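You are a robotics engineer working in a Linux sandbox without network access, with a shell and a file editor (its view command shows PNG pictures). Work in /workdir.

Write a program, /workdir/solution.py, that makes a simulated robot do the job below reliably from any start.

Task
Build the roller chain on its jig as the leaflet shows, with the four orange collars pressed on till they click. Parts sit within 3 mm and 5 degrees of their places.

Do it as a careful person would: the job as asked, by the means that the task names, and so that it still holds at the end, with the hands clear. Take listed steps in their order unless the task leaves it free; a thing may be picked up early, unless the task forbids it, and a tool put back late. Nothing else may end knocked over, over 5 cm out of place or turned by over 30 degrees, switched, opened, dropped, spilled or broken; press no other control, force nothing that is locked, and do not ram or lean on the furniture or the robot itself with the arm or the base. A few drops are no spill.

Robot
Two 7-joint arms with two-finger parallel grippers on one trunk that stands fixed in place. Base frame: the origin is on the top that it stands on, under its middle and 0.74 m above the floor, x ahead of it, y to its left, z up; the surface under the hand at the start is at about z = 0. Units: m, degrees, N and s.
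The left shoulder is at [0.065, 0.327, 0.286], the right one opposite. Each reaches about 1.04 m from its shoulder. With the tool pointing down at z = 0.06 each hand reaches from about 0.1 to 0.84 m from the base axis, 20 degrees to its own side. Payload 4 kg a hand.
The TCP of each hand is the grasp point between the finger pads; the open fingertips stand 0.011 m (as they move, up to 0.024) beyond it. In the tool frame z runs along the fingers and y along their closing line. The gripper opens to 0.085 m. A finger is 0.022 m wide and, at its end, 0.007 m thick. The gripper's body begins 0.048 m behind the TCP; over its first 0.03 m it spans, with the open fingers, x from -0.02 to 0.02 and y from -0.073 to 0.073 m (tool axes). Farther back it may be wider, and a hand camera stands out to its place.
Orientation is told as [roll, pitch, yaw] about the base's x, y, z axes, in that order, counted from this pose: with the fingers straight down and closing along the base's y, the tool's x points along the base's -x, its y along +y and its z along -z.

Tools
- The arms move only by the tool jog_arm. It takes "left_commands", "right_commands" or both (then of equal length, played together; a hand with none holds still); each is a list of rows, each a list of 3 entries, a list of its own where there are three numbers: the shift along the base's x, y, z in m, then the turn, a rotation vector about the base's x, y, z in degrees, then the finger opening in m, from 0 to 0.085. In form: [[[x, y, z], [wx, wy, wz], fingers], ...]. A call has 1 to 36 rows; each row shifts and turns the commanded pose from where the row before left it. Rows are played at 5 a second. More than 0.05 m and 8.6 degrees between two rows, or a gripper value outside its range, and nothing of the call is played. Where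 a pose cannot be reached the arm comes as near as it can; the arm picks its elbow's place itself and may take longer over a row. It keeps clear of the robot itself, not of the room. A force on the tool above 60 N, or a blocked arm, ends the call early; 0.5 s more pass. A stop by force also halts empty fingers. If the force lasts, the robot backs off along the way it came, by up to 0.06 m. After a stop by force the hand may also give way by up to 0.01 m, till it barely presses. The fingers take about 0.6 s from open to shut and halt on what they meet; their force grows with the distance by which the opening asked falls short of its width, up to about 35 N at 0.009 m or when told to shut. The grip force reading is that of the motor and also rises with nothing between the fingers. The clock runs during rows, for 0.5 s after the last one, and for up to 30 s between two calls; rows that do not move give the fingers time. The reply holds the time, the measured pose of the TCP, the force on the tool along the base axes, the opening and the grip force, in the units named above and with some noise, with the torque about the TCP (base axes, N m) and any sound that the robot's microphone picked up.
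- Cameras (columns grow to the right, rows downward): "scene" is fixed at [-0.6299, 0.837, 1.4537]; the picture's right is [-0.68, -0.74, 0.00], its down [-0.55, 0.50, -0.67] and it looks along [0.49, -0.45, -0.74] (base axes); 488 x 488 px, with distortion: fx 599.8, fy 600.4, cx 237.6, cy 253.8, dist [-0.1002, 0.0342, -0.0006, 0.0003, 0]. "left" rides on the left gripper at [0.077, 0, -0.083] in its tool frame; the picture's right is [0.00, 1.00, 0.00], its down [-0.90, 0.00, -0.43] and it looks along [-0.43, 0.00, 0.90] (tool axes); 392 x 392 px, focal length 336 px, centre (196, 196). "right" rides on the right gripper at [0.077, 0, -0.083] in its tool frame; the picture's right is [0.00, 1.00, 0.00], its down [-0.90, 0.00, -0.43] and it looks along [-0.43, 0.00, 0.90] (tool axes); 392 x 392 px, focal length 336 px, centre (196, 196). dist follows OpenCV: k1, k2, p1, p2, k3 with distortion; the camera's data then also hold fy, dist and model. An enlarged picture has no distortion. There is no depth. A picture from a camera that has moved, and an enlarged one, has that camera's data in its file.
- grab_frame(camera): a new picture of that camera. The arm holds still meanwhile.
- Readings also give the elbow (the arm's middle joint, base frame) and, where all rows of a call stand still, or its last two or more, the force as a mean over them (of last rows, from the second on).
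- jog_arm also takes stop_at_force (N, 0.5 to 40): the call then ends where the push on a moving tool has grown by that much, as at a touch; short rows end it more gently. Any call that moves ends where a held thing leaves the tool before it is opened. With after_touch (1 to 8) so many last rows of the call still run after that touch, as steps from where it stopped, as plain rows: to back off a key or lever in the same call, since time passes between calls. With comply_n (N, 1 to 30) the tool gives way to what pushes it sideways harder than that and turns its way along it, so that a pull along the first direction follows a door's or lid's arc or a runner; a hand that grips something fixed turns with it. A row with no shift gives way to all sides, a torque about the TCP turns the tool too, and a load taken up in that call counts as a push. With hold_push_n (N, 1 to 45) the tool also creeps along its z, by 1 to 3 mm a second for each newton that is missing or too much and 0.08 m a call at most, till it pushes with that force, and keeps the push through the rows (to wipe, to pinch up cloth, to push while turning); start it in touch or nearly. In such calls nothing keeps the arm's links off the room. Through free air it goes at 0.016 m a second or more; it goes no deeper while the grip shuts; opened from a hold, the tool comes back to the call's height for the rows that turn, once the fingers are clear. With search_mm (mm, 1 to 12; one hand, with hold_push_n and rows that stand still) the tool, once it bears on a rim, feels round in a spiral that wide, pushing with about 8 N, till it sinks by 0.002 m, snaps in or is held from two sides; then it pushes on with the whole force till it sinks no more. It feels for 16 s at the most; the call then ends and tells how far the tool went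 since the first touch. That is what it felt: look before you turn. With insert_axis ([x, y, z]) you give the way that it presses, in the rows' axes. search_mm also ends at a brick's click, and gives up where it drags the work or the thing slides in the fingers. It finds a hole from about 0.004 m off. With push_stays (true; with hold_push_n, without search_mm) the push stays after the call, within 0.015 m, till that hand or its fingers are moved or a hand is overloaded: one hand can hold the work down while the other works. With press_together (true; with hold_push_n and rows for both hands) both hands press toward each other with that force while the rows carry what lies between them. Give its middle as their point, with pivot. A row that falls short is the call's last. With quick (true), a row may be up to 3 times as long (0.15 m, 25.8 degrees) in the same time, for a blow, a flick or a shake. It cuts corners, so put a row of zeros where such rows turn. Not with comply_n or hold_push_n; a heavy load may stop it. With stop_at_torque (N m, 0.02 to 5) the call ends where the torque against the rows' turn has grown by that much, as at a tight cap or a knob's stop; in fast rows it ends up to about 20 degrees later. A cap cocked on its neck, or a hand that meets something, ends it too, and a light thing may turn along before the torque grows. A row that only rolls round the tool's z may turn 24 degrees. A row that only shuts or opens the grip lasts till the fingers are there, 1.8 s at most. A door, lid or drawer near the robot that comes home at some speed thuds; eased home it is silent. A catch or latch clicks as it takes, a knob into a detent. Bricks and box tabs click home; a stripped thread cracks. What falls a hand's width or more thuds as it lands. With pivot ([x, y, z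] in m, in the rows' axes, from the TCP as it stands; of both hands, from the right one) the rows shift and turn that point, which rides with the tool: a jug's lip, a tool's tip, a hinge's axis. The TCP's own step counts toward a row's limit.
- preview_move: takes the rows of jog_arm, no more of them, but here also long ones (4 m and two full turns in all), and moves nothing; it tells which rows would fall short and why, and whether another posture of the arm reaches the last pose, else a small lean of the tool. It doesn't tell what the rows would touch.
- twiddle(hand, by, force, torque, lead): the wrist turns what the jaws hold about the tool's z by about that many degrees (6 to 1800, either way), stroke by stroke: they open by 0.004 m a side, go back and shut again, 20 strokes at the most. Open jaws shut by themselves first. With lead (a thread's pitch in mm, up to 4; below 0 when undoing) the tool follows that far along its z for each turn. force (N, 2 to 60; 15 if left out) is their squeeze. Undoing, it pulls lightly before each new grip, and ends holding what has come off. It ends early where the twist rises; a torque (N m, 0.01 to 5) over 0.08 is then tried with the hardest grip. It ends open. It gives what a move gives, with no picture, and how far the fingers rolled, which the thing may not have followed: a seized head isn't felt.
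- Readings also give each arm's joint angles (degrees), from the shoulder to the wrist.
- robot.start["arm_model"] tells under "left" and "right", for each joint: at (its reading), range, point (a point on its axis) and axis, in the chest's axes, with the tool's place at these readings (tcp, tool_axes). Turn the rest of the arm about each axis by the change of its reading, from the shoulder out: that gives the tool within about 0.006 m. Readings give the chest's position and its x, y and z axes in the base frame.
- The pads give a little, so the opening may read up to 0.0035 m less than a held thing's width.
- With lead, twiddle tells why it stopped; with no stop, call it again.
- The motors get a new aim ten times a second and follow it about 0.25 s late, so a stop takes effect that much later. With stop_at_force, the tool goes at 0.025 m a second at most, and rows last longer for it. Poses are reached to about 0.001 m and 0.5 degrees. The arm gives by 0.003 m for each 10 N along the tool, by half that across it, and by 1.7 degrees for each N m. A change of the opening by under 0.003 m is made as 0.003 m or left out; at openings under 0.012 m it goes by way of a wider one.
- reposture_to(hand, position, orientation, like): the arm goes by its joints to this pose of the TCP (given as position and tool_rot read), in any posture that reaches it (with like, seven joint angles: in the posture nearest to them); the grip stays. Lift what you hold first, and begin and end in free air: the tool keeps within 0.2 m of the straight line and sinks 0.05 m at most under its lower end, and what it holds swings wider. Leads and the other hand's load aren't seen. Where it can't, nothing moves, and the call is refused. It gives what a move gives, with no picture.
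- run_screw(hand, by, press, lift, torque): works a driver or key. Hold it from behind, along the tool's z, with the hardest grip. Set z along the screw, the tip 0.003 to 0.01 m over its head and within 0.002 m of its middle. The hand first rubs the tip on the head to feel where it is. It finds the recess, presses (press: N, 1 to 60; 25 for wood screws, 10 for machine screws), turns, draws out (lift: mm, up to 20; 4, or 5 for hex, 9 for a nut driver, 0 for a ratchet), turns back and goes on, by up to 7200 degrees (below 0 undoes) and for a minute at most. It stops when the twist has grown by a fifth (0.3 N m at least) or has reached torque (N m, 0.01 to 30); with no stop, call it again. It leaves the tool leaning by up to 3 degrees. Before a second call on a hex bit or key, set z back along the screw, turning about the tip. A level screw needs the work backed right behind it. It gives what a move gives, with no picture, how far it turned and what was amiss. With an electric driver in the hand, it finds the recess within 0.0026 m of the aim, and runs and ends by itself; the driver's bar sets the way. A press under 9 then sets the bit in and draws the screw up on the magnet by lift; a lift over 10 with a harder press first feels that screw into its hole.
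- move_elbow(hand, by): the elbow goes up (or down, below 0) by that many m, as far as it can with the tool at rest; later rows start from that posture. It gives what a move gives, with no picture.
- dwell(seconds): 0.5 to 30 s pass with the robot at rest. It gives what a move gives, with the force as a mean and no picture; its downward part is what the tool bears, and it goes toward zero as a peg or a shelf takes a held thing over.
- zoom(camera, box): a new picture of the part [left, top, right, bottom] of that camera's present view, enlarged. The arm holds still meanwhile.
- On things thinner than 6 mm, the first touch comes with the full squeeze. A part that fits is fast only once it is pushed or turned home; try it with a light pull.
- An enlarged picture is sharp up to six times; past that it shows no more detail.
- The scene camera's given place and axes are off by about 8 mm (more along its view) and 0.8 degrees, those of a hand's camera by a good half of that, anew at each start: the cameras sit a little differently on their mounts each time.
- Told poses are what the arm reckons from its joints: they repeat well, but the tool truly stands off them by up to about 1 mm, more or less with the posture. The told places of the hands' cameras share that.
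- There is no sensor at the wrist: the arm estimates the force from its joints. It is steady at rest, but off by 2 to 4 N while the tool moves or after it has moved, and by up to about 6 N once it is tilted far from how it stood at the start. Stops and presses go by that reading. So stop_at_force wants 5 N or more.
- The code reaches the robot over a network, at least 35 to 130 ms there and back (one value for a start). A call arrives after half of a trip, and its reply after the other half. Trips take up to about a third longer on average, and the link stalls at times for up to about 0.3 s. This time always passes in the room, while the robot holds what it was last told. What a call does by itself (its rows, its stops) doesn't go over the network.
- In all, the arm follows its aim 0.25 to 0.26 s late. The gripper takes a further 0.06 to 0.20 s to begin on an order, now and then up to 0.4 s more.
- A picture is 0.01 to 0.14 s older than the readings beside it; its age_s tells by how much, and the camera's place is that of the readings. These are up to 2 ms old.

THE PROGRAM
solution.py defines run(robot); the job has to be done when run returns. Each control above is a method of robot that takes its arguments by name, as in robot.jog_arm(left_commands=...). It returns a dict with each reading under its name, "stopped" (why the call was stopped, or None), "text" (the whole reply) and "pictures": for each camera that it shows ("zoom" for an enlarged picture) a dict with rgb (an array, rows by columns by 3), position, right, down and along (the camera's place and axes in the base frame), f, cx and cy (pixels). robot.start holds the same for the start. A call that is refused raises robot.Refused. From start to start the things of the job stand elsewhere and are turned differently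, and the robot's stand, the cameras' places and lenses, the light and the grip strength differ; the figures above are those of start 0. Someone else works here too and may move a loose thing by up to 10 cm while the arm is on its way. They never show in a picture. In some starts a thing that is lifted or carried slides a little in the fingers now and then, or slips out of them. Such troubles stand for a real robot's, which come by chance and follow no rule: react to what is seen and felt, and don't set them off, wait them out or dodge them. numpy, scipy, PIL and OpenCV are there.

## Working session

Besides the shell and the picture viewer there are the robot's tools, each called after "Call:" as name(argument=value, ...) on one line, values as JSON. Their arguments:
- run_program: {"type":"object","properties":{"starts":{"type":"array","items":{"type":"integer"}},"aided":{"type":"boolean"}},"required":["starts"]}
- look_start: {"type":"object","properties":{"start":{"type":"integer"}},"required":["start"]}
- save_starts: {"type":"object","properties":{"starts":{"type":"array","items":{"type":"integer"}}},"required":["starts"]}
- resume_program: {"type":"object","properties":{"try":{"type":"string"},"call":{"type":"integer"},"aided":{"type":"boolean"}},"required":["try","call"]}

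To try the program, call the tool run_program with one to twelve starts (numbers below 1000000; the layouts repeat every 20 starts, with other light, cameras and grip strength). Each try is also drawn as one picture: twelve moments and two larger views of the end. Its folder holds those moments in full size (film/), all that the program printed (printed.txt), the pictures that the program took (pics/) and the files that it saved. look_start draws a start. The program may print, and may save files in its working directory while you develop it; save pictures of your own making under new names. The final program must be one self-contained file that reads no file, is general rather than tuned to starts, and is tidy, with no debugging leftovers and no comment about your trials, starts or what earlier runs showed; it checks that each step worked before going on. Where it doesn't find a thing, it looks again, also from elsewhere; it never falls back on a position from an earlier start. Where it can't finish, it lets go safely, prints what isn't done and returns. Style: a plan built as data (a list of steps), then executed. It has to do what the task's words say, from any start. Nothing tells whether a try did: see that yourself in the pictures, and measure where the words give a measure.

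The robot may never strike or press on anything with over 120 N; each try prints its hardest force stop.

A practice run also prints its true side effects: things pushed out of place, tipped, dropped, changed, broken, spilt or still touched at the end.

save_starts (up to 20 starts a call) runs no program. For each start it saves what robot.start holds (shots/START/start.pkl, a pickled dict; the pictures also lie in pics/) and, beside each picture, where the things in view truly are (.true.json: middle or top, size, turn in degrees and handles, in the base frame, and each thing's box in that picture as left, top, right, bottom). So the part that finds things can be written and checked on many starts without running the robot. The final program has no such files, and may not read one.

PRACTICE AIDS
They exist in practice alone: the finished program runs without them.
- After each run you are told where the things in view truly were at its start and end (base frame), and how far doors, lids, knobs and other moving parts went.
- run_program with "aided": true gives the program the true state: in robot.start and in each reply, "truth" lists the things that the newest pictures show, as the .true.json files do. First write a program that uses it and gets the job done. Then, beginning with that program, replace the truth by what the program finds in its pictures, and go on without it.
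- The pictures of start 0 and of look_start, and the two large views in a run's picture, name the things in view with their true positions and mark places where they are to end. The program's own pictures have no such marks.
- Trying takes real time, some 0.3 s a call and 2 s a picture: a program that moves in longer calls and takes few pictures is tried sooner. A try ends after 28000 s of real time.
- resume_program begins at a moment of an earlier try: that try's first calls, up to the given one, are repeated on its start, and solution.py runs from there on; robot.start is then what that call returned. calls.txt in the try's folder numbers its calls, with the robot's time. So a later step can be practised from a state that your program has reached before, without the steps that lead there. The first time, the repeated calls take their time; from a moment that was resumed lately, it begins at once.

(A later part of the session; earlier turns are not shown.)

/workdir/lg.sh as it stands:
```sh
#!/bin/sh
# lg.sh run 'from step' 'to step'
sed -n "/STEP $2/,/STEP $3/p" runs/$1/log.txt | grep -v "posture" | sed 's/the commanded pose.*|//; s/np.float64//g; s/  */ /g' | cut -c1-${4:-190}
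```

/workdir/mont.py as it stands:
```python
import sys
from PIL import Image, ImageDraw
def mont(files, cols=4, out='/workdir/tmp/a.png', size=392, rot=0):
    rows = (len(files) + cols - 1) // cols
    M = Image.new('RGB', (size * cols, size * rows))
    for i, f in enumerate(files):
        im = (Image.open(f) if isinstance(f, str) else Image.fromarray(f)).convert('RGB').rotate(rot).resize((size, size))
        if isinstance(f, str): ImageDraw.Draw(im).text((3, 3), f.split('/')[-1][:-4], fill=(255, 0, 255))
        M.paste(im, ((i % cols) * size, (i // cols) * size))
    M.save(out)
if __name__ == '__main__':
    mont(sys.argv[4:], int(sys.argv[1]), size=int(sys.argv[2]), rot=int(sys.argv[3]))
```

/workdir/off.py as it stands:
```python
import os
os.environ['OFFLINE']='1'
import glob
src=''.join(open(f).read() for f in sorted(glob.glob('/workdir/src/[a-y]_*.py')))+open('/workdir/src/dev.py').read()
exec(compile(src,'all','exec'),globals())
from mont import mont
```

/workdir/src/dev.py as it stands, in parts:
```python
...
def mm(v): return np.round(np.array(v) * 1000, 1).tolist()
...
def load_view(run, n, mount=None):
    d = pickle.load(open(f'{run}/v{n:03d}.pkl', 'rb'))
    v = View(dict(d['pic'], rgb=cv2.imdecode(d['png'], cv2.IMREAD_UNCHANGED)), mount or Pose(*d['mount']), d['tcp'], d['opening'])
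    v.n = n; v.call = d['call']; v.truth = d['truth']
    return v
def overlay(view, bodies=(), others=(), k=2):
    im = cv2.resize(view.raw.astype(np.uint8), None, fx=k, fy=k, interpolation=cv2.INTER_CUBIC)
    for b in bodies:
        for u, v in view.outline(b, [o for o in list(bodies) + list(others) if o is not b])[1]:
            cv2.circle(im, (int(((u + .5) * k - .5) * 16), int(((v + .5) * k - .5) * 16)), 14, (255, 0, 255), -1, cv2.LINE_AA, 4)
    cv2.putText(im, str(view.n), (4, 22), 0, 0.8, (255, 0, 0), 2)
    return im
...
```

View /workdir/tmp/a.png

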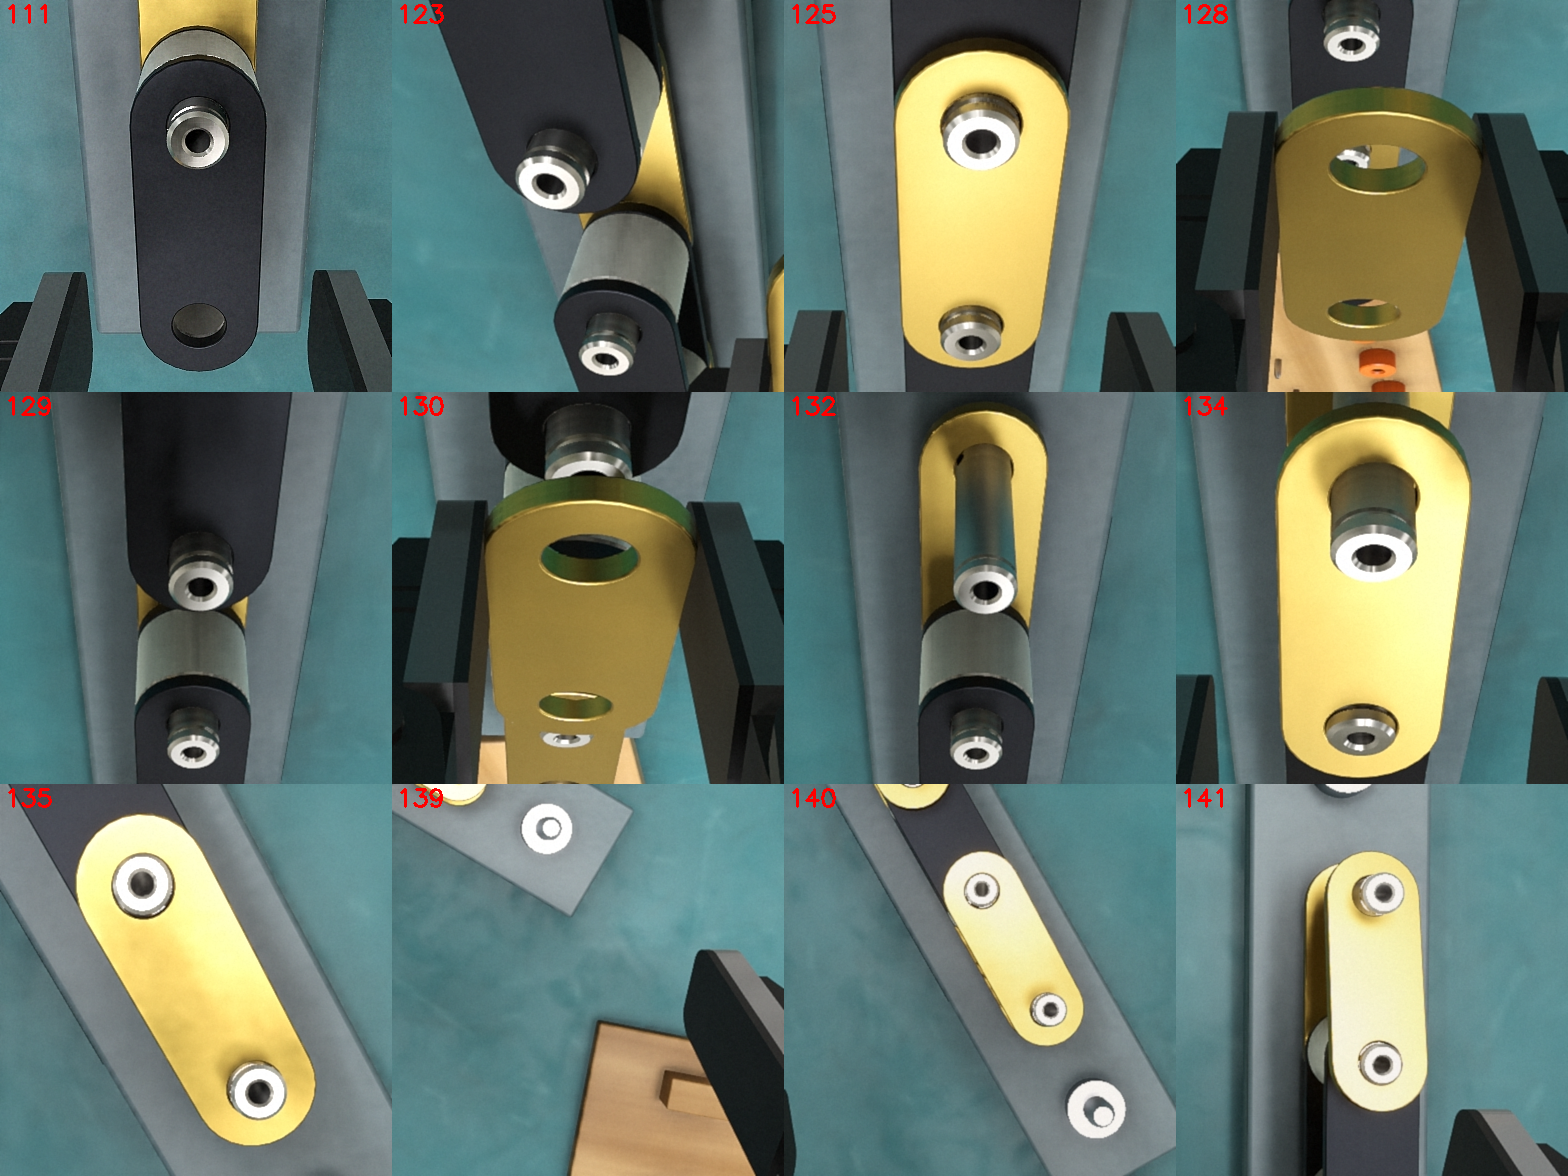

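```bash
cd /workdir && ls runs/020_start18 | grep -v '^v[0-9]\|^state' ; sed -n 355,372p runs/020_start18/calls.txt | cut -c1-260; python3 - <<'EOF'
from off import *
for n in range(126,136):
    v=load_view('runs/020_start18',n)
    print(n, v.call, [(mm(t['centre']),t['tilt']) for t in v.truth if t['name']=='inner link'])
ims=[overlay(load_view('runs/020_start18',n),k=1) for n in (131,133,136,137,138,139)]
mont(ims,3,'tmp/a.png',392)
EOF
```

```text
calls.txt
film
film.png
log.txt
pics
printed.txt
solution.py
355 814.1 s zoom
356 815.9 s jog_arm
357 816.0 s zoom
358 818.8 s jog_arm
359 820.2 s jog_arm
360 822.3 s jog_arm
361 825.8 s jog_arm
362 825.9 s zoom
363 826.1 s zoom
364 828.6 s jog_arm
365 828.6 s zoom
366 830.4 s jog_arm
367 832.9 s jog_arm
368 833.9 s jog_arm
369 836.0 s jog_arm
370 837.5 s jog_arm
371 837.5 s zoom
372 837.8 s zoom
126 351 [([270.0, 420.0, 42.0], 0), ([270.0, 320.0, 42.0], 0), ([270.0, 220.0, 42.0], 0)]
127 353 [([270.0, 420.0, 42.0], 0), ([270.0, 320.0, 42.0], 0), ([270.0, 220.0, 42.0], 0)]
128 358 [([270.0, 420.0, 42.0], 0), ([270.0, 320.0, 42.0], 0), ([270.0, 220.0, 42.0], 0)]
129 359 [([270.0, 420.0, 42.0], 0), ([270.0, 320.0, 42.0], 0), ([270.0, 220.0, 42.0], 0)]
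130 361 [([270.0, 420.0, 42.0], 0), ([270.0, 320.0, 42.0], 0), ([270.0, 220.0, 42.0], 0)]
131 367 [([270.0, 420.0, 42.0], 0), ([270.0, 320.0, 42.0], 0), ([364.0, 198.0, 14.0], 90)]
132 368 [([270.0, 420.0, 42.0], 0), ([270.0, 320.0, 42.0], 0), ([364.0, 198.0, 14.0], 90)]
133 370 [([270.0, 420.0, 42.0], 0), ([270.0, 320.0, 42.0], 0), ([364.0, 198.0, 14.0], 90)]
134 376 [([270.0, 420.0, 42.0], 0), ([270.0, 320.0, 42.0], 0), ([364.0, 198.0, 14.0], 90)]
135 378 [([270.0, 420.0, 42.0], 0), ([270.0, 320.0, 42.0], 0), ([364.0, 198.0, 14.0], 90)]
```

View /workdir/tmp/a.png

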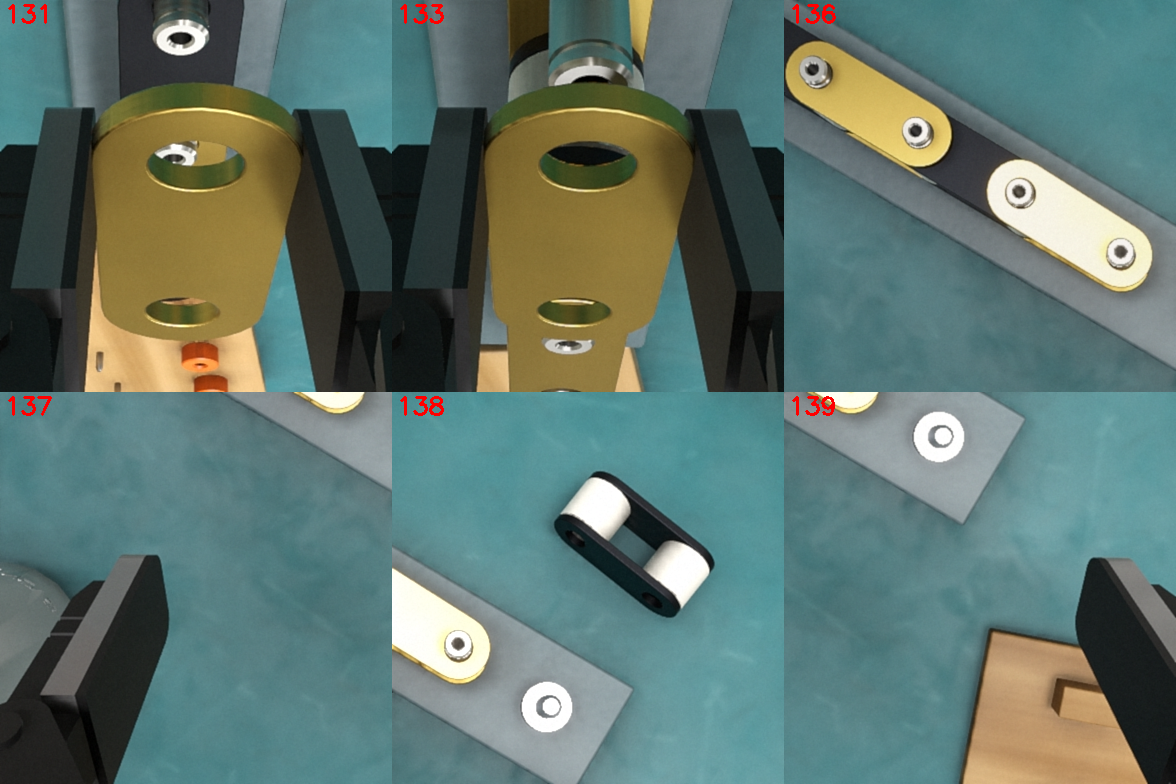

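```bash
cd /workdir && ./lg.sh 020_start28 'upper plate 1-2' 'upper plate 3-4' 170 | head -110
```

```text
[c319 v119 798.9] STEP upper plate 1-2 551
[c319 v119 798.9] grasp 18.2 right <[190.1, -42.1, 40.1] y123.5 l0.0 r0.0> tilt 0 [0.0, 0.0, 2.0] 28.0 44.0 554
[c322 v120 808.5] pinpoint [189.8, -41.7, 19.7] 123.4 0.95 err[-0.2, 0.3, -0.3] tilt 0
[c324 v121 810.4] pinpoint [189.8, -41.7, 20.0] 123.4 0.94 err[-0.2, 0.3, 0.0] tilt 0
[c325 v121 813.1] at [0.2, -0.6, 0.5] None
[c326 v121 814.5] gripped 28.0 34.6 [0.1, 1.0, 1.0]
[c327 v121 816.7] seating 12.9 <[270.0, 270.9, 78.3] y-90.0 l0.2 r-0.1>
[c328 v121 820.2] > jog_arm INJECTED drop | [217.0, 20.4, 114.2]
[c328 v121 820.2] RETRY upper plate 1-2 the right arm was stopped: INJECTED drop
[c333 v121 831.2] ELBOW <[216.9, -13.8, 192.0] y-89.8 l25.4 r-0.1> [ -1. 10. -55. 132. -20. 23. 55.] [0.124, -0.339, 0.702]
[c338 v125 832.4] search outer plate [([139.1, 55.4, 17.8], 2), ([121.0, 45.2, 18.4], 1), ([160.0, 45.1, 12.0], 5)] 561
[c340 v125 844.4] ELBOW <[168.1, 38.2, 119.5] y-29.9 l25.4 r0.1> [ 40. 29. -18. 117. -27. 40. 116.] [0.2191, -0.2021, 0.654]
[c342 v126 845.5] identify [139.1, 55.4, 17.8] [((0.0), 1, [128.6, 51.2, 21.2]), ((0.0), 1, [128.6, 51.2, 21.3])]
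[c344 v127 849.5] identify [121.0, 45.2, 18.4] [((0.0), 1, [128.8, 51.4, 21.5]), ((0.0), 1, [128.7, 51.4, 21.6])]
[c346 v128 853.3] identify [160.0, 45.1, 12.0] [((0.0), 8, [134.1, 52.3, 5.2]), ((0.0), 7, [136.7, 54.2, 15.1])]
[c351 v132 859.1] search outer plate [([111.4, 47.2, 15.0], 1), ([297.3, 265.2, 15.1], 10)] 578
[c353 v133 871.4] identify [111.4, 47.2, 15.0] [((0.0), 0, [128.7, 51.5, 21.5]), ((0.0), 0, [128.7, 51.5, 21.5])]
[c355 v134 876.6] identify [297.3, 265.2, 15.1] [((0.0), 0, [270.1, 269.3, 19.7]), ((0.0), 0, [269.3, 268.4, 8.8])]
[c360 v138 883.8] search outer plate [([117.3, 43.5, 14.3], 1), ([157.6, 43.8, 7.1], 3), ([260.2, -247.2, 22.5], 9), ([376.1, -213.9, 4.4], 3)] 593
[c362 v139 894.5] identify [117.3, 43.5, 14.3] [((0.0), 1, [128.7, 51.4, 21.4]), ((0.0), 1, [128.7, 51.4, 21.4])]
[c364 v140 898.5] identify [157.6, 43.8, 7.1] [((0.0), 8, [131.9, 50.9, 1.3]), ((0.0), 7, [134.1, 53.4, 15.6])]
[c364 v140 898.5] route 4 faults 0.0 25.0 [<[186.9, 26.9, 109.0] y-30.0 l0.0 r0.0>, <[233.7, -201.4, 132.4] y120.0 l0.0 r0.0>]
[c367 v140 912.0] ELBOW <[234.9, -202.9, 131.4] y120.3 l15.1 r0.1> [ 98. 13. 50. 140. 7. 37. -114.] [0.0538, -0.2291, 0.6939]
[c369 v141 913.1] identify [260.2, -247.2, 22.5] [((0.0), 3, [260.1, -253.1, 20.9]), ((0.0), 2, [262.4, -252.6, 19.2])]
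[c371 v141 925.9] ELBOW <[249.6, -183.5, 348.1] y-90.1 l25.3 r0.0> [ 38. -19. 22. 118. -18. 73. 78.] [-0.043, -0.418, 0.6841]
[c376 v145 927.1] search outer plate [([177.8, -44.2, 18.6], 1)] 610
[c378 v146 938.5] identify [177.8, -44.2, 18.6] [((0.79), 46, [178.0, -45.0, 19.5]), ((0.46), 29, [178.3, -46.7, 9.6])]
[c380 v147 942.7] triangulate 0.87 [177.8, -45.1, 20.4] 138 foot 9.8 err[-0.2, -0.1, 1.4] tilt 44
[c380 v147 942.7] grasp 51.8 right <[141.1, 32.7, 39.6] y-56.4 l15.0 r0.0> tilt 0 [-18.0, 0.0, 2.0] 28.0 44.0 629
[c382 v148 961.1] pinpoint [128.5, 51.4, 19.7] 123.3 0.95 err[-0.5, 0.4, -0.3] tilt 0
[c384 v149 963.1] pinpoint [128.6, 51.2, 19.7] 123.4 0.94 err[-0.4, 0.2, -0.3] tilt 0
[c385 v149 966.0] at [0.6, 0.0, -0.4] None
[c386 v149 967.5] gripped 28.0 34.6 [-1.6, 0.8, 1.0]
[c387 v149 969.7] seating 11.2 <[270.4, 247.1, 76.7] y-89.7 l15.2 r0.0>
[c389 v150 973.4] held 0.91 132 moved [0.1, 0.4, -0.0] [-0.1 0.1 -0.4] err[-0.0, -0.6, 0.3] tilt 1
[c390 v151 973.4] support pin 1 0.84 108 [-75.7, 0.2, 66.0] 0.1
[c390 v151 973.4] support pin 2 0.84 108 [-25.1, 0.1, 66.1] 0.0
[c392 v152 976.7] held 0.9 132 moved [0.1, -0.0, -0.1] [-0.2 -0.5 0. ] err[-0.4, 0.5, -0.1] tilt 1
[c393 v152 978.5] start [-0.4, -0.1, 12.2] [-0.9, 0.2, 0.2]
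[c394 v152 981.7] end [0.4, 0.4, 5.3] [-0.4, -0.7, 7.9] [-0.37, 0.13, 0.18] 28.0 False
[c394 v152 981.7] RETRY upper plate 1-2 the outer plate did not go home
[c396 v152 985.2] seating 11.4 <[270.1, 246.4, 76.5] y-90.3 l15.5 r-0.3>
[c398 v153 986.9] held 0.9 132 moved [-0.1, 0.0, 0.1] [-0.1 0.4 -0.1] err[0.1, -0.6, -0.1] tilt 1
[c399 v154 986.9] support pin 1 0.84 108 [-75.5, 0.1, 66.0] 0.1
[c399 v154 986.9] support pin 2 0.85 108 [-25.3, 0.1, 66.2] 0.1
[c401 v155 990.0] held 0.9 132 moved [0.1, -0.0, -0.0] [-0. -0.4 0.1] err[-0.0, -0.6, -0.1] tilt 0
[c402 v155 991.9] start [-0.0, -0.1, 12.2] [-0.2, -1.0, -0.7]
[c403 v155 994.7] > jog_arm stopped in row 11 (right hand): the force on the tool changed by as much as was asked; [270.1, 246.6, 81.9]
[c403 v155 994.7] end [-0.0, 0.2, 5.4] [-1.6, -0.3, 0.9] [-0.28, -0.01, 0.18] 28.0 False
[c403 v155 994.7] RETRY upper plate 1-2 the outer plate did not go home
[c405 v155 997.8] seating 11.7 <[270.1, 246.4, 76.5] y-90.4 l15.6 r-0.5>
[c407 v156 999.7] held 0.9 132 moved [-0.1, 0.0, 0.1] [-0.1 0.3 -0.1] err[0.4, -0.7, -0.6] tilt 1
[c408 v157 999.7] support pin 1 0.83 108 [-75.8, 0.3, 66.0] 0.1
[c408 v157 999.7] support pin 2 0.82 108 [-25.6, 0.1, 66.2] 0.1
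[c410 v158 1003.0] held 0.93 132 moved [0.1, -0.0, 0.1] [ 0. -5.1 0.2] err[0.3, 0.1, 0.1] tilt 5
[c411 v158 1004.8] start [0.2, 0.2, 11.8] [-1.7, 0.8, 1.3]
[c412 v158 1008.0] end [0.1, 0.5, 6.0] [-1.9, -1.5, 9.4] [-0.37, -0.14, 0.03] 28.0 False
[c412 v158 1008.0] RETRY upper plate 1-2 the outer plate did not go home
[c414 v158 1011.3] seating 13.3 <[270.0, 244.7, 76.1] y-90.5 l20.4 r-0.6>
[c415 v159 1011.3] held 0.9 131 moved [-0.0, -0.0, -0.0] [-0.1 -0.1 -0. ] err[-0.0, 0.2, 0.1] tilt 1
[c415 v159 1011.3] clearing 20.5 <[380.1, 210.9, 36.5] y-90.0 l4.0 r0.0> 166 tilt 17 638
[c418 v159 1025.2] put [-0.3, 0.1, -0.2] err[-0.3, 0.2, 0.2] tilt 16
[c422 v160 1030.8] identify [379.7, 230.2, 13.2] [((0.96), 0, [379.5, 228.6, 1.9]), ((0.96), 1, [379.5, 228.6, 1.9])]
[c424 v161 1035.0] triangulate 0.95 [379.5, 228.7, 1.7] 2 foot -0.7 err[-0.5, -0.3, -0.3] tilt 0
[c424 v161 1035.0] grasp 15.0 right <[379.5, 228.7, 24.4] y-90.1 l0.0 r0.0> tilt 2 [0.0, 0.0, 2.0] 28.0 44.0 645
[c426 v162 1041.2] pinpoint [379.3, 228.6, -0.1] 89.9 0.96 err[-0.7, -0.4, -0.1] tilt 0
[c428 v163 1043.3] pinpoint [379.6, 228.7, 0.0] 89.9 0.94 err[-0.4, -0.3, 0.0] tilt 0
[c429 v163 1045.8] at [-0.6, 0.0, -0.2] None
[c430 v163 1047.4] gripped 28.0 34.8 [-0.4, 0.0, 0.8]
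[c431 v163 1049.6] seating 11.8 <[269.2, 269.5, 81.5] y-90.3 l0.1 r0.1>
[c433 v164 1051.9] held 0.92 132 moved [-0.1, -0.6, -0.1] [ 0. -0.1 -0. ] err[-0.5, 0.0, 0.1] tilt 0
[c434 v165 1051.9] support pin 1 0.85 108 [-75.6, -0.9, 66.0] 0.1
[c434 v165 1051.9] support pin 2 0.86 108 [-25.2, -0.6, 66.2] 0.1
[c436 v166 1055.0] held 0.94 132 moved [-0.1, 0.0, 0.2] [-0. -0.1 -0.1] err[-0.1, -0.2, -0.1] tilt 0
[c437 v166 1056.9] start [-0.2, -0.2, 11.7] [-0.4, -0.7, 1.2]
[c438 v166 1060.0] end [-0.0, 0.0, 0.8] [-0.9, 1.7, 2.7] [-0.38, 0.24, 0.22] 28.0 False
[c442 v167 1065.0] inspect 0.9 115 [-0.2, 0.1, 0.5] 1.0 -0.1 err[-0.2, -0.2, -0.7] tilt 2
[c442 v167 1065.0] STEP upper plate 3-4 646
```

```bash
cd /workdir && ./lg.sh 020_start28 'upper plate 3-4' 'XX' 150 | grep -v 'ELBOW\|route\|pinpoint\|support' | head -70; echo; ./lg.sh 020_start23 'upper plate 3-4' 'collar 1' 150 | grep 'grasp\|RETRY'
```

```text
[c442 v167 1065.0] STEP upper plate 3-4 646
[c442 v167 1065.0] grasp 121.9 left <[177.8, -45.1, 29.3] y33.4 l0.0 r0.0> tilt 138 [0.0, 0.0, 2.0] 77.5 85.0 648
[c451 v169 1087.8] RETRY upper plate 3-4 the outer plate is not where it was
[c458 v173 1093.5] search outer plate [] 655
[c459 v173 1107.0] STRAIGHTEN [84.8, -12.3, 119.4, 93.1, 10.7, 80.9, 3.3]
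[c466 v177 1119.3] search outer plate [([178.6, -44.8, 19.7], 1)] 664
[c468 v178 1130.2] identify [178.6, -44.8, 19.7] [((0.77), 46, [177.9, -44.9, 19.2]), ((0.49), 37, [176.9, -45.4, 18.4])]
[c470 v179 1134.6] triangulate 0.84 [177.9, -45.1, 19.4] 136 foot 8.4 err[-0.1, -0.1, 0.4] tilt 44
[c470 v179 1134.6] grasp 124.3 left <[177.2, -45.6, 29.6] y-146.7 l6.0 r0.0> tilt 136 [0.0, 0.0, 2.0] 77.5 85.0 672
[c478 v181 1160.7] at [0.3, -0.3, 0.7] None
[c479 v181 1162.0] gripped 78.0 34.6 [-1.0, 0.9, 2.9]
[c480 v181 1164.2] seating inf None
[c481 v182 1164.2] held 0.78 132 moved [-0.0, 0.4, 2.1] [ 0.1 2.6 -0.4] err[-0.2, -0.2, -0.0] tilt 44
[c481 v182 1164.2] clearing 60.3 <[490.0, -96.6, 18.4] y-90.0 l-16.0 r0.0> 236 tilt 22 691
[c484 v182 1192.0] put [0.7, -0.3, 0.2] err[-0.3, -0.3, -0.4] tilt 22
[c488 v183 1199.1] identify [490.7, -100.3, 7.6] [((0.94), 1, [490.7, -98.0, 2.2]), ((0.94), 1, [490.7, -98.0, 2.2])]
[c490 v184 1203.5] triangulate 0.94 [490.7, -98.0, 2.0] 1 foot -0.2 err[-0.3, 0.0, 0.0] tilt 0
[c490 v184 1203.5] grasp 20.6 left <[492.3, -98.0, 25.9] y179.7 l9.0 r0.0> tilt 1 [0.0, 0.0, 2.0] 28.0 44.0 698
[c495 v186 1214.3] at [0.4, -0.3, -0.5] None
[c496 v186 1215.7] gripped 28.0 34.7 [0.3, 1.2, 0.3]
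[c497 v186 1217.8] seating inf None
[c498 v187 1217.8] held 0.87 132 moved [0.0, 0.2, 0.3] [ 0.2 -0.1 -0. ] err[0.4, 0.4, -0.6] tilt 0
[c498 v187 1217.8] clearing 18.6 <[495.9, -100.0, 31.4] y-180.0 l0.0 r0.0> 240 tilt 9 705
[c501 v187 1231.6] put [0.0, -0.1, -0.7] err[-0.0, -0.2, -0.3] tilt 9
[c505 v188 1237.5] identify [490.0, -100.2, 7.7] [((0.93), 0, [489.2, -99.9, 2.1]), ((0.93), 0, [489.2, -99.9, 2.1])]
[c507 v189 1241.9] triangulate 0.94 [489.1, -99.9, 1.6] 1 foot -0.8 err[0.1, 0.1, -0.4] tilt 0
[c507 v189 1241.9] grasp 20.2 left <[490.6, -99.9, 25.9] y180.0 l9.0 r0.0> tilt 1 [0.0, 0.0, 2.0] 28.0 44.0 712
[c512 v191 1252.6] at [-0.3, -0.1, -0.0] None
[c513 v191 1254.2] gripped 28.0 35.0 [0.6, 0.3, 2.2]
[c514 v191 1256.3] seating inf None
[c515 v192 1256.3] held 0.89 132 moved [-0.2, 0.2, 0.0] [ 0.1 -0.2 0. ] err[-0.0, -0.1, -0.8] tilt 0
[c515 v192 1256.3] clearing 18.1 <[495.5, -100.0, 32.0] y-180.0 l0.0 r0.0> 239 tilt 9 718
[c518 v192 1269.6] put [0.0, -0.3, -0.5] err[-0.0, -0.3, 0.2] tilt 9
[c522 v193 1275.5] identify [490.0, -100.3, 8.2] [((0.94), 0, [489.1, -100.2, 2.3]), ((0.94), 0, [489.1, -100.2, 2.3])]
[c524 v194 1280.2] triangulate 0.94 [489.2, -100.2, 1.8] 1 foot -0.5 err[0.2, -0.2, -0.2] tilt 0
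[c524 v194 1280.2] grasp 20.4 left <[490.8, -100.2, 25.9] y179.8 l9.0 r0.0> tilt 1 [0.0, 0.0, 2.0] 28.0 44.0 725
[c529 v196 1291.2] at [0.1, 0.5, -0.1] None
[c530 v196 1292.7] gripped 28.0 35.0 [-0.1, 0.5, 1.7]
[c531 v196 1294.9] seating inf None
[c532 v197 1294.9] held 0.88 132 moved [-0.0, -0.5, 0.5] [-0. -0.2 0. ] err[0.1, 0.1, -0.6] tilt 0
[c532 v197 1294.9] clearing 19.8 <[495.7, -99.9, 32.3] y-180.0 l0.0 r0.0> 240 tilt 9 732
[c535 v197 1308.6] put [0.1, -0.2, -0.1] err[0.1, -0.2, -0.4] tilt 9
[c539 v198 1314.5] identify [490.1, -100.2, 8.6] [((0.93), 0, [489.4, -100.2, 2.2]), ((0.93), 0, [489.4, -100.2, 2.2])]
[c541 v199 1318.9] triangulate 0.92 [489.8, -100.2, 5.3] 178 foot 2.7 err[0.8, -0.2, 3.3] tilt 0
[c541 v199 1318.9] grasp 20.7 left <[489.1, -100.2, 28.1] y-179.7 l-6.0 r0.0> tilt 178 [0.0, 0.0, 2.0] 28.0 44.0 738
[c546 v201 1329.4] at [-0.0, -0.6, 0.5] None
[c547 v201 1331.2] gripped 0.0 25.0 [-0.1, 0.3, 2.7]
[c547 v201 1331.2] RETRY upper plate 3-4 the fingers do not hold the outer plate
[c555 v205 1339.8] search outer plate [([489.7, -106.4, 4.7], 3), ([483.5, -121.8, 3.0], 3), ([468.6, -130.3, 1.9], 2), ([509.3, -131.5, 2.0], 2)] 742
[c557 v206 1346.0] identify [489.7, -106.4, 4.7] [((0.93), 1, [489.5, -106.8, 2.0]), ((0.93), 0, [489.5, -106.8, 2.0])]
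[c559 v207 1350.4] triangulate 0.94 [489.5, -106.8, 2.1] 1 foot -0.2 err[0.5, 0.2, 0.1] tilt 0
[c559 v207 1350.4] grasp 20.8 left <[491.2, -106.8, 25.9] y178.3 l9.0 r0.0> tilt 1 [0.0, 0.0, 2.0] 28.0 44.0 749
[c564 v209 1361.1] at [-0.3, -0.5, 0.0] None
[c565 v209 1362.7] gripped 28.0 34.1 [-1.2, 0.9, 2.4]
[c566 v209 1364.8] seating inf None
[c567 v210 1364.8] held 0.89 132 moved [-0.2, 0.5, 0.4] [ 0.1 -0. -0.1] err[-0.2, -0.3, 0.2] tilt 0
[c567 v210 1364.8] clearing 18.5 <[495.6, -100.0, 32.3] y-180.0 l0.0 r0.0> 240 tilt 9 755
[c570 v210 1377.8] put [-0.3, -0.4, -0.1] err[-0.2, -0.3, -0.5] tilt 9
[c574 v211 1383.8] identify [489.8, -100.3, 8.5] [((0.93), 0, [488.9, -100.3, 2.1]), ((0.93), 0, [488.9, -100.3, 2.1])]
[c576 v212 1388.3] triangulate 0.96 [488.9, -100.3, 1.7] 1 foot -0.6 err[-0.1, -0.3, -0.3] tilt 0
[c576 v212 1388.3] grasp 20.6 left <[490.5, -100.3, 25.9] y179.9 l9.0 r0.0> tilt 1 [0.0, 0.0, 2.0] 28.0 44.0 761
[c581 v214 1398.8] at [-0.5, -0.5, -0.2] None
[c582 v214 1400.4] gripped 28.0 34.8 [-1.4, 0.8, 1.2]
[c583 v214 1402.5] seating inf None
[c584 v215 1402.5] held 0.88 132 moved [-0.3, 0.5, 0.1] [ 0. -0.2 -0. ] err[-0.2, 0.1, -0.2] tilt 0
[c584 v215 1402.5] clearing 18.4 <[495.4, -100.0, 31.9] y-180.0 l0.0 r0.0> 239 tilt 9 766
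[c587 v215 1415.3] put [0.1, -0.4, -0.2] err[0.1, 0.5, -0.5] tilt 9
[c591 v216 1421.1] identify [490.1, -100.5, 8.5] [((0.94), 0, [489.4, -100.5, 2.3]), ((0.94), 0, [489.4, -100.5, 2.3])]
[c593 v217 1425.8] triangulate 0.93 [489.5, -100.6, 1.5] 1 foot -0.8 err[0.5, 0.4, -0.5] tilt 0
[c593 v217 1425.8] grasp 20.1 left <[491.1, -100.6, 25.9] y-179.8 l9.0 r0.0> tilt 1 [0.0, 0.0, 2.0] 28.0 44.0 773

[c461 v184 1407.3] grasp 64.5 right <[168.7, -306.4, 36.5] y-101.0 l-42.0 r0.0> tilt 0 [18.0, 0.0, 2.0] 28.0 44.0 1139
[c475 v189 1449.6] RETRY upper plate 3-4 the outer plate did not go home
[c484 v192 1460.8] RETRY upper plate 3-4 the outer plate did not go home
[c493 v195 1471.9] RETRY upper plate 3-4 the outer plate did not go home
[c505 v198 1499.6] grasp 1.1 right <[380.6, 74.4, 24.4] y-90.2 l0.0 r0.0> tilt 0 [0.0, 0.0, 2.0] 28.0 44.0 1154
```

```bash
cd /workdir && for r in 26 39 21; do echo == $r; grep -B7 'do not hold the outer' runs/020_start$r/log.txt | grep -v 'posture\|ELBOW\|route' | sed 's/np.float64//g; s/  */ /g' | cut -c1-160 | head -36; done
```

```text
== 26
[c324 v118 718.0] grasp 19.8 left <[470.3, 230.0, 28.5] y-89.7 l9.0 r0.0> tilt 179 [0.0, 0.0, 2.0] 28.0 44.0 217
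[c326 v119 726.8] pinpoint [470.3, 228.8, 5.1] tilt 179 0.89 err[0.3, -0.2, 3.1] tilt 0
[c328 v120 729.1] pinpoint [470.5, 229.1, 5.3] tilt 179 0.86 err[0.5, 0.1, 3.3] tilt 0
[c329 v120 731.8] at [0.2, -0.0, -0.1] None
[c330 v120 733.4] > jog_arm stopped in row 2 (left hand): the held thing left the tool; the commanded pose is now the measured one | [471.6, 230.0, 29.6]
[c330 v120 733.4] gripped 0.0 21.7 [-0.6, -0.7, 1.2]
[c330 v120 733.4] RETRY upper plate 1-2 the fingers do not hold the outer plate
== 39
[c323 v118 796.7] grasp 29.8 right <[324.1, 270.2, 14.7] y-178.5 l0.0 r0.0> tilt 1 [0.0, 0.0, 2.0] 77.5 85.0 482
[c326 v119 812.0] pinpoint [324.1, 270.6, 0.1] 91.6 0.92 err[0.1, 0.6, 0.1] tilt 0
[c328 v120 814.3] pinpoint [324.0, 270.3, -0.2] 91.7 0.78 err[0.0, 0.3, -0.2] tilt 0
[c329 v120 816.9] at [-0.3, 0.2, 0.8] None
[c330 v120 819.2] gripped 0.0 26.1 [-0.6, -2.1, 13.9]
[c330 v120 819.2] RETRY upper plate 3-4 the fingers do not hold the outer plate
== 21
[c327 v120 760.2] grasp 29.6 right <[316.6, 243.7, 14.7] y-0.1 l0.0 r0.0> tilt 0 [0.0, 0.0, 2.0] 77.5 85.0 310
[c329 v121 772.3] pinpoint [316.5, 243.8, 0.9] 89.6 0.74 err[-0.5, -0.2, 0.9] tilt 0
[c331 v122 774.6] pinpoint [316.7, 243.8, 1.2] 89.8 0.55 err[-0.3, -0.2, 1.2] tilt 0
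[c332 v122 777.0] at [-0.1, -0.5, 0.6] None
[c333 v122 778.4] > jog_arm stopped in row 2 (right hand): the held thing left the tool; the commanded pose is now the measured one | [318.5, 246.0, 28.3]
[c333 v122 778.4] gripped 18.9 1.6 [-0.6, -1.8, 11.2]
[c333 v122 778.4] RETRY upper plate 1-2 the fingers do not hold the outer plate
--
[c348 v128 814.2] triangulate 0.86 [316.7, 240.5, 3.1] 178 foot 0.5 err[-0.3, -0.5, 1.1] tilt 0
[c348 v128 814.2] grasp 33.0 right <[316.7, 240.5, 14.7] y179.2 l0.0 r0.0> tilt 178 [0.0, 0.0, 2.0] 77.5 85.0 339
[c350 v129 828.6] pinpoint [316.3, 240.5, 4.4] tilt 178 0.84 err[-0.7, -0.5, 2.4] tilt 0
[c352 v130 830.8] pinpoint [316.6, 240.7, 5.4] tilt 176 0.85 err[-0.4, -0.3, 3.4] tilt 0
[c353 v130 833.3] at [-0.6, -0.7, 0.1] None
[c354 v130 835.7] gripped 0.0 19.8 [-1.3, -5.8, 18.4]
[c354 v130 835.7] RETRY upper plate 1-2 the fingers do not hold the outer plate
--
[c366 v136 870.7] triangulate 0.97 [317.8, 246.9, 2.5] 0 foot 0.4 err[-0.2, -0.1, 0.5] tilt 0
[c366 v136 870.7] grasp 29.0 right <[317.8, 246.9, 14.7] y179.2 l0.0 r0.0> tilt 0 [0.0, 0.0, 2.0] 77.5 85.0 368
[c368 v137 883.3] pinpoint [317.8, 247.1, 0.4] 89.2 0.93 err[-0.2, 0.1, 0.4] tilt 0
[c370 v138 885.6] pinpoint [318.1, 247.2, 0.8] 89.2 0.87 err[0.1, 0.2, 0.8] tilt 0
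[c371 v138 888.0] at [0.4, -0.2, 0.3] None
[c372 v138 890.1] gripped 0.0 19.9 [-2.8, -1.4, 17.1]
[c372 v138 890.1] RETRY upper plate 1-2 the fingers do not hold the outer plate
--
[c384 v144 926.6] triangulate 0.97 [318.3, 248.9, 2.6] 0 foot 0.5 err[-0.7, -0.1, 0.6] tilt 0
[c384 v144 926.6] grasp 37.1 right <[318.3, 248.9, 14.7] y178.5 l0.0 r0.0> tilt 0 [18.0, 0.0, 2.0] 77.5 85.0 406
[c386 v145 946.0] pinpoint [318.3, 249.0, 0.3] 88.4 0.95 err[-0.7, 0.0, 0.3] tilt 0
[c388 v146 948.3] pinpoint [318.6, 249.2, 0.9] 88.5 0.84 err[-0.4, 0.2, 0.9] tilt 0
[c389 v146 950.7] at [-0.2, -0.0, 0.2] None
[c390 v146 952.8] gripped 0.0 19.9 [-2.3, -4.2, 18.3]
[c390 v146 952.8] RETRY upper plate 1-2 the fingers do not hold the outer plate
--
[c402 v152 987.1] triangulate 0.97 [318.6, 246.6, 2.3] 1 foot -0.0 err[-0.4, -0.4, 0.3] tilt 0
[c402 v152 987.1] grasp 38.6 right <[318.6, 246.6, 14.7] y-1.8 l0.0 r0.0> tilt 1 [18.0, 0.0, 2.0] 77.5 85.0 441
[c404 v153 1005.2] pinpoint [318.8, 246.6, 1.0] 88.0 0.83 err[-0.2, -0.4, 1.0] tilt 0
[c406 v154 1007.6] pinpoint [319.0, 246.7, 1.0] 88.1 0.64 err[-0.0, -0.3, 1.0] tilt 0
```

```bash
cd /workdir && f() { grep -v 'posture\|ELBOW\|route\|support' | cut -c1-170; }; echo == 21; ./lg.sh 020_start21 'peg 1' 'XX' | f | grep -B12 -m1 'no peg is known'; echo == 33;  ./lg.sh 020_start33 'pin 1' 'XX' | f | grep -B12 -m1 'no pin is known'; echo == 39; ./lg.sh 020_start39 'collar 4' 'XX' | f | head -40
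```

```text
== 21
[c635 v236 1604.9] STRAIGHTEN [83.5, -12.7, 117.3, 93.3, 11.5, 80.9, -27.4]
[c639 v237 1615.2] pinpoint [281.3, 691.7, 12.6] -0.0 0.84 err[0.3, 0.6, -0.9] tilt 0
[c641 v238 1616.7] pinpoint [281.3, 691.5, 12.4] -0.0 0.85 err[0.3, 0.5, -1.1] tilt 0
[c642 v238 1620.2] at [-0.1, 0.2, -0.2] None
[c643 v238 1621.8] gripped 14.8 29.6 [-2.4, -1.7, 1.7]
[c644 v238 1624.0] seating 6.0 <[269.8, 245.1, 100.0] y-119.9 l-0.1 r0.0>
[c646 v239 1629.1] held 0.78 95 moved [0.1, -0.1, -0.2] [ 0.1 -0.1 -0. ] err[0.5, -0.5, -0.2] tilt 0
[c649 v241 1631.2] held 0.78 107 moved [-0.4, 0.1, 0.4] [-0. 0.3 -0. ] err[0.1, -0.6, -0.8] tilt 0
[c650 v241 1633.1] start [-0.3, -0.3, 27.3] [-3.4, -2.8, 4.6]
[c651 v241 1637.3] end [-0.1, -0.5, 0.8] [-2.1, -2.4, 2.3] [0.41, -0.12, 0.27] 14.8 False
[c655 v242 1641.9] inspect 0.86 100 [0.1, -0.0, -0.3] 0.1 0.0 err[0.1, 0.0, -0.2] tilt 0
[c655 v242 1641.9] STEP peg 4 680
[c655 v242 1641.9] RETRY peg 4 no peg is known that an arm can take
== 33
[c175 v69 504.1] at [-0.3, -0.9, -0.2] None
[c176 v69 505.6] gripped 12.2 41.8 [0.9, 0.6, 2.5]
[c177 v69 507.8] seating 28.5 <[269.6, 64.8, 62.1] y-90.1 l-43.6 r0.1>
[c179 v69 513.8] > move_elbow None | right hand out of reach, approached as far as the arm can: row 1 [270.0, 63.9, 127.8]
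[c181 v70 515.0] held 0.7 252 moved [0.0, -0.3, 0.1] [-0.3 0.6 0.3] err[-0.2, -0.8, 0.3] tilt 1
[c184 v72 522.6] held 0.71 252 moved [0.3, 0.0, -0.4] [ 0.1 -0.9 -0.1] err[-0.1, -0.5, 0.5] tilt 1
[c185 v72 524.6] start [0.3, -0.3, 20.5] [-0.9, -0.8, -0.2]
[c186 v72 528.4] end [0.6, -0.3, 0.5] [-2.7, -0.8, 2.0] [-0.44, -0.38, 0.55] 12.2 False
[c188 v72 532.1] STRAIGHTEN [-92.2, -71.1, -129.3, 57.8, 159.3, -101.7, -135.9]
[c189 v72 534.2] > jog_arm None | right hand out of reach, approached as far as the arm can: row 5 (row 5: joint 5, 6 at its end (1 is at the shoulder); short by 0.037 m 
[c192 v73 560.3] inspect 0.8 252 [0.4, -0.3, 0.7] 0.1 -0.0 err[-0.2, 0.3, 0.0] tilt 0
[c192 v73 560.3] STEP pin 4 267
[c192 v73 560.3] RETRY pin 4 no pin is known that an arm can take
== 39
[c415 v150 990.3] STEP collar 4 525
[c415 v150 990.3] grasp 11.9 left <[195.8, 555.0, 36.5] y-135.0 l-6.0 r0.0> tilt 0 [0.0, 0.0, 4.5] 20.0 42.0 528
[c417 v151 996.4] pinpoint [196.3, 553.6, 10.5] 0.0 0.92 err[-73.7, 158.6, -52.0] tilt 0
[c419 v152 998.5] pinpoint [196.4, 553.6, 10.7] 0.0 0.85 err[-73.6, 158.6, -51.8] tilt 0
[c420 v152 1001.3] at [-0.1, -0.4, 0.1] None
[c421 v152 1002.9] gripped 19.6 32.0 [-1.8, 0.6, 1.9]
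[c422 v152 1005.0] seating 6.7 <[270.7, 245.1, 89.4] y-165.1 l-6.1 r-0.2>
[c423 v152 1010.0] > jog_arm INJECTED drop | [263.5, 273.3, 116.1]
[c423 v152 1010.0] RETRY collar 4 the left arm was stopped: INJECTED drop
[c431 v156 1017.3] search collar [([244.4, 350.7, 19.6], 3), ([260.4, 297.6, 56.1], 91), ([280.9, 350.8, 39.9], 94)] 556
[c433 v157 1051.7] identify [244.4, 350.7, 19.6] [((0.9), 3, [244.3, 349.2, 22.9]), ((0.89), 3, [244.4, 349.3, 22.8]), ((0.67), 176, [244.3, 349.1, 22.1])]
[c435 v158 1066.2] triangulate 0.93 [244.5, 349.1, 22.9] 0 foot 18.3 err[-25.5, 4.1, -44.1] tilt 0
[c435 v158 1066.2] RETRY collar 4 no collar is known that an arm can take
[c437 v158 1098.3] RETRY collar 4 no collar is known that an arm can take
[c439 v158 1130.5] RETRY collar 4 no collar is known that an arm can take
[c441 v158 1162.6] RETRY collar 4 no collar is known that an arm can take
[c443 v158 1194.7] RETRY collar 4 no collar is known that an arm can take
[c445 v158 1226.9] RETRY collar 4 no collar is known that an arm can take
[c447 v158 1259.0] RETRY collar 4 no collar is known that an arm can take
[c449 v158 1291.2] RETRY collar 4 no collar is known that an arm can take
[c451 v158 1323.3] RETRY collar 4 no collar is known that an arm can take
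[c453 v158 1355.4] RETRY collar 4 no collar is known that an arm can take
[c455 v158 1387.8] RETRY collar 4 no collar is known that an arm can take
[c457 v158 1419.9] TROUBLE collar 4 could not be put in place
[c458 v158 1425.0] rss 240 cpu 1203.494124594
```

```bash
cd /workdir && f() { grep -v 'posture\|ELBOW\|route\|support' | sed 's/np.float64//g; s/  */ /g; s/the commanded pose.*|//' | cut -c1-170; }; echo == 16; cat runs/020_start16/log.txt | f | grep -B7 -A6 -m1 'met something'; echo == 30;  cat runs/020_start30/log.txt | f | grep -B4 -A1 'pin is not where'; echo == 26; cat runs/020_start26/log.txt | f | grep -B5 -A6 -m1 'pin did not go'
```

```text
== 16
[c212 v82 461.8] end [0.0, -0.7, 1.3] [-0.2, 1.8, 0.9] [-0.38, -0.07, 0.23] 27.6 False
[c216 v83 466.6] inspect 0.85 219 [0.0, -0.5, 0.5] 0.5 -0.5 err[-0.4, 0.1, 0.1] tilt 0
[c216 v83 466.6] STEP inner link 2-3 186
[c216 v83 466.6] grasp 27.0 right <[467.1, 119.4, 14.5] y-14.9 l0.0 r0.0> tilt 0 [0.0, 0.0, 15.0] 78.0 85.0 188
[c218 v84 471.9] pinpoint [466.5, 118.6, 0.0] 74.8 0.78 err[0.5, -0.4, 0.5] tilt 0
[c220 v85 474.2] pinpoint [466.5, 118.1, -0.1] 74.8 0.79 err[0.5, -0.9, 0.4] tilt 0
[c221 v85 476.7] > jog_arm stopped in row 9 (right hand): the force on the tool changed by as much as was asked;  [467.3, 117.5, 41.1]
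[c221 v85 476.7] RETRY inner link 2-3 the fingers met something beside the inner link
[c223 v85 480.7] grasp 28.6 right <[403.7, 71.1, 15.5] y-171.8 l0.0 r0.0> tilt 0 [0.0, 0.0, 15.0] 78.0 85.0 191
[c225 v86 489.1] pinpoint [402.7, 70.8, 0.4] 98.1 0.8 err[-0.4, -0.2, 0.8] tilt 0
[c227 v87 491.1] pinpoint [402.6, 70.9, 0.1] 98.0 0.79 err[-0.4, -0.1, 0.6] tilt 0
[c228 v87 494.9] at [-0.3, 0.3, 0.7] None
[c229 v87 496.3] gripped 78.0 32.9 [-0.3, 0.3, 5.0]
[c230 v87 498.4] seating 4.6 <[269.7, 320.2, 42.9] y179.7 l-0.0 r0.2>
== 30
[c170 v71 545.3] identify [253.4, 294.7, -6.9] [((0.68), 64, [254.4, 295.3, 15.8]), ((0.42), 93, [261.4, 276.2, 70.2]), ((0.37), 8, [252.6, 306.6, 37.6])]
[c172 v72 571.1] triangulate 0.71 [254.5, 295.3, 16.9] 63 foot -0.8 err[-0.5, 0.3, -0.1] tilt 64
[c172 v72 571.1] grasp 49.6 left <[256.2, 282.2, 43.7] y97.6 l-33.0 r0.0> tilt 63 [0.0, 0.0, 34.0] 12.0 34.0 518
[c176 v73 590.1] pinpoint [254.7, 295.1, 17.4] tilt 64 0.93 err[-0.3, 0.1, 0.4] tilt 64
[c176 v73 590.1] RETRY pin 3 the pin is not where it was
[c183 v77 597.3] search pin [([257.8, 297.2, 24.1], 92), ([281.5, 242.2, 9.5], 97), ([281.0, 272.9, 12.9], 97), ([269.2, 206.2, 35.9], 179)] 602
[c185 v78 629.6] identify [257.8, 297.2, 24.1] [((0.69), 64, [254.4, 294.7, 15.0]), ((0.44), 84, [267.1, 277.9, 72.2]), ((0.3), 8, [252.1, 312.2, 28.7])]
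[c189 v79 663.1] triangulate 0.65 [254.3, 295.0, 19.1] 63 foot 1.6 err[-0.7, -0.0, 2.1] tilt 64
[c189 v79 663.1] grasp 52.9 left <[256.1, 281.9, 43.7] y97.5 l-33.0 r0.0> tilt 63 [0.0, 0.0, 34.0] 12.0 21.0 635
[c191 v80 679.8] pinpoint [254.5, 295.3, 17.3] tilt 64 0.91 err[-0.5, 0.3, 0.3] tilt 64
[c191 v80 679.8] RETRY pin 3 the pin is not where it was
[c198 v84 686.8] search pin [([258.2, 297.0, 24.2], 92), ([273.0, 273.9, 69.3], 98)] 726
[c200 v85 719.2] identify [258.2, 297.0, 24.2] [((0.67), 64, [254.5, 294.9, 15.6]), ((0.42), 109, [254.4, 293.4, 11.9]), ((0.38), 5, [253.1, 308.2, 55.8])]
[c204 v86 752.8] triangulate 0.64 [254.4, 295.0, 18.1] 63 foot 0.4 err[-0.6, 0.0, 1.1] tilt 64
[c204 v86 752.8] grasp 54.2 left <[254.7, 292.6, 38.4] y97.4 l-33.0 r0.0> tilt 63 [0.0, 0.0, 22.0] 12.0 34.0 759
[c206 v87 769.6] pinpoint [254.7, 295.0, 17.3] tilt 64 0.9 err[-0.3, -0.0, 0.3] tilt 64
[c206 v87 769.6] RETRY pin 3 the pin is not where it was
[c213 v91 776.7] search pin [([259.0, 273.1, 24.4], 94), ([259.1, 296.7, 14.0], 95)] 849
== 26
[c94 v42 198.8] held 0.69 234 moved [-0.9, 0.1, 0.9] [-0.2 1.3 0. ] err[-1.7, -0.3, -1.8] tilt 0
[c97 v44 206.8] held 0.71 234 moved [-0.2, 0.0, 0.2] [ 0.1 0.3 -0. ] err[-1.7, -0.5, -1.9] tilt 1
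[c98 v44 208.9] start [0.5, 0.5, 21.4] [-0.2, -0.6, 0.6]
[c99 v44 211.4] > jog_arm stopped in row 10 (left hand): the force on the tool changed by as much as was asked;  [274.3, 346.7, 77.0]
[c99 v44 211.4] end [0.6, 0.3, 15.1] [-0.2, 0.3, 1.7] [-0.02, -0.05, -0.02] 12.2 False
[c99 v44 211.4] RETRY pin 2 the pin did not go home
[c101 v44 215.4] seating 6.8 <[273.7, 346.4, 61.9] y-165.0 l-10.4 r-0.0>
[c103 v45 216.9] held 0.69 234 moved [0.2, -0.0, -0.2] [ 0.1 -0.2 -0. ] err[-1.3, -0.6, -1.4] tilt 1
[c106 v47 224.8] held 0.68 234 moved [0.4, -0.0, -0.4] [-0. -0.4 -0. ] err[-1.0, -0.9, -1.4] tilt 1
[c107 v47 231.9] start [-0.2, -0.1, 20.9] [-0.5, -0.4, 0.1]
[c108 v47 235.7] end [-0.6, -0.6, 0.6] [-2.5, 0.1, 1.0] [0.05, 0.02, 0.16] 12.2 False
[c112 v48 240.6] inspect 0.88 252 [-0.9, -0.2, -0.5] 0.1 -0.0 err[-0.0, 0.2, 0.0] tilt 0
```

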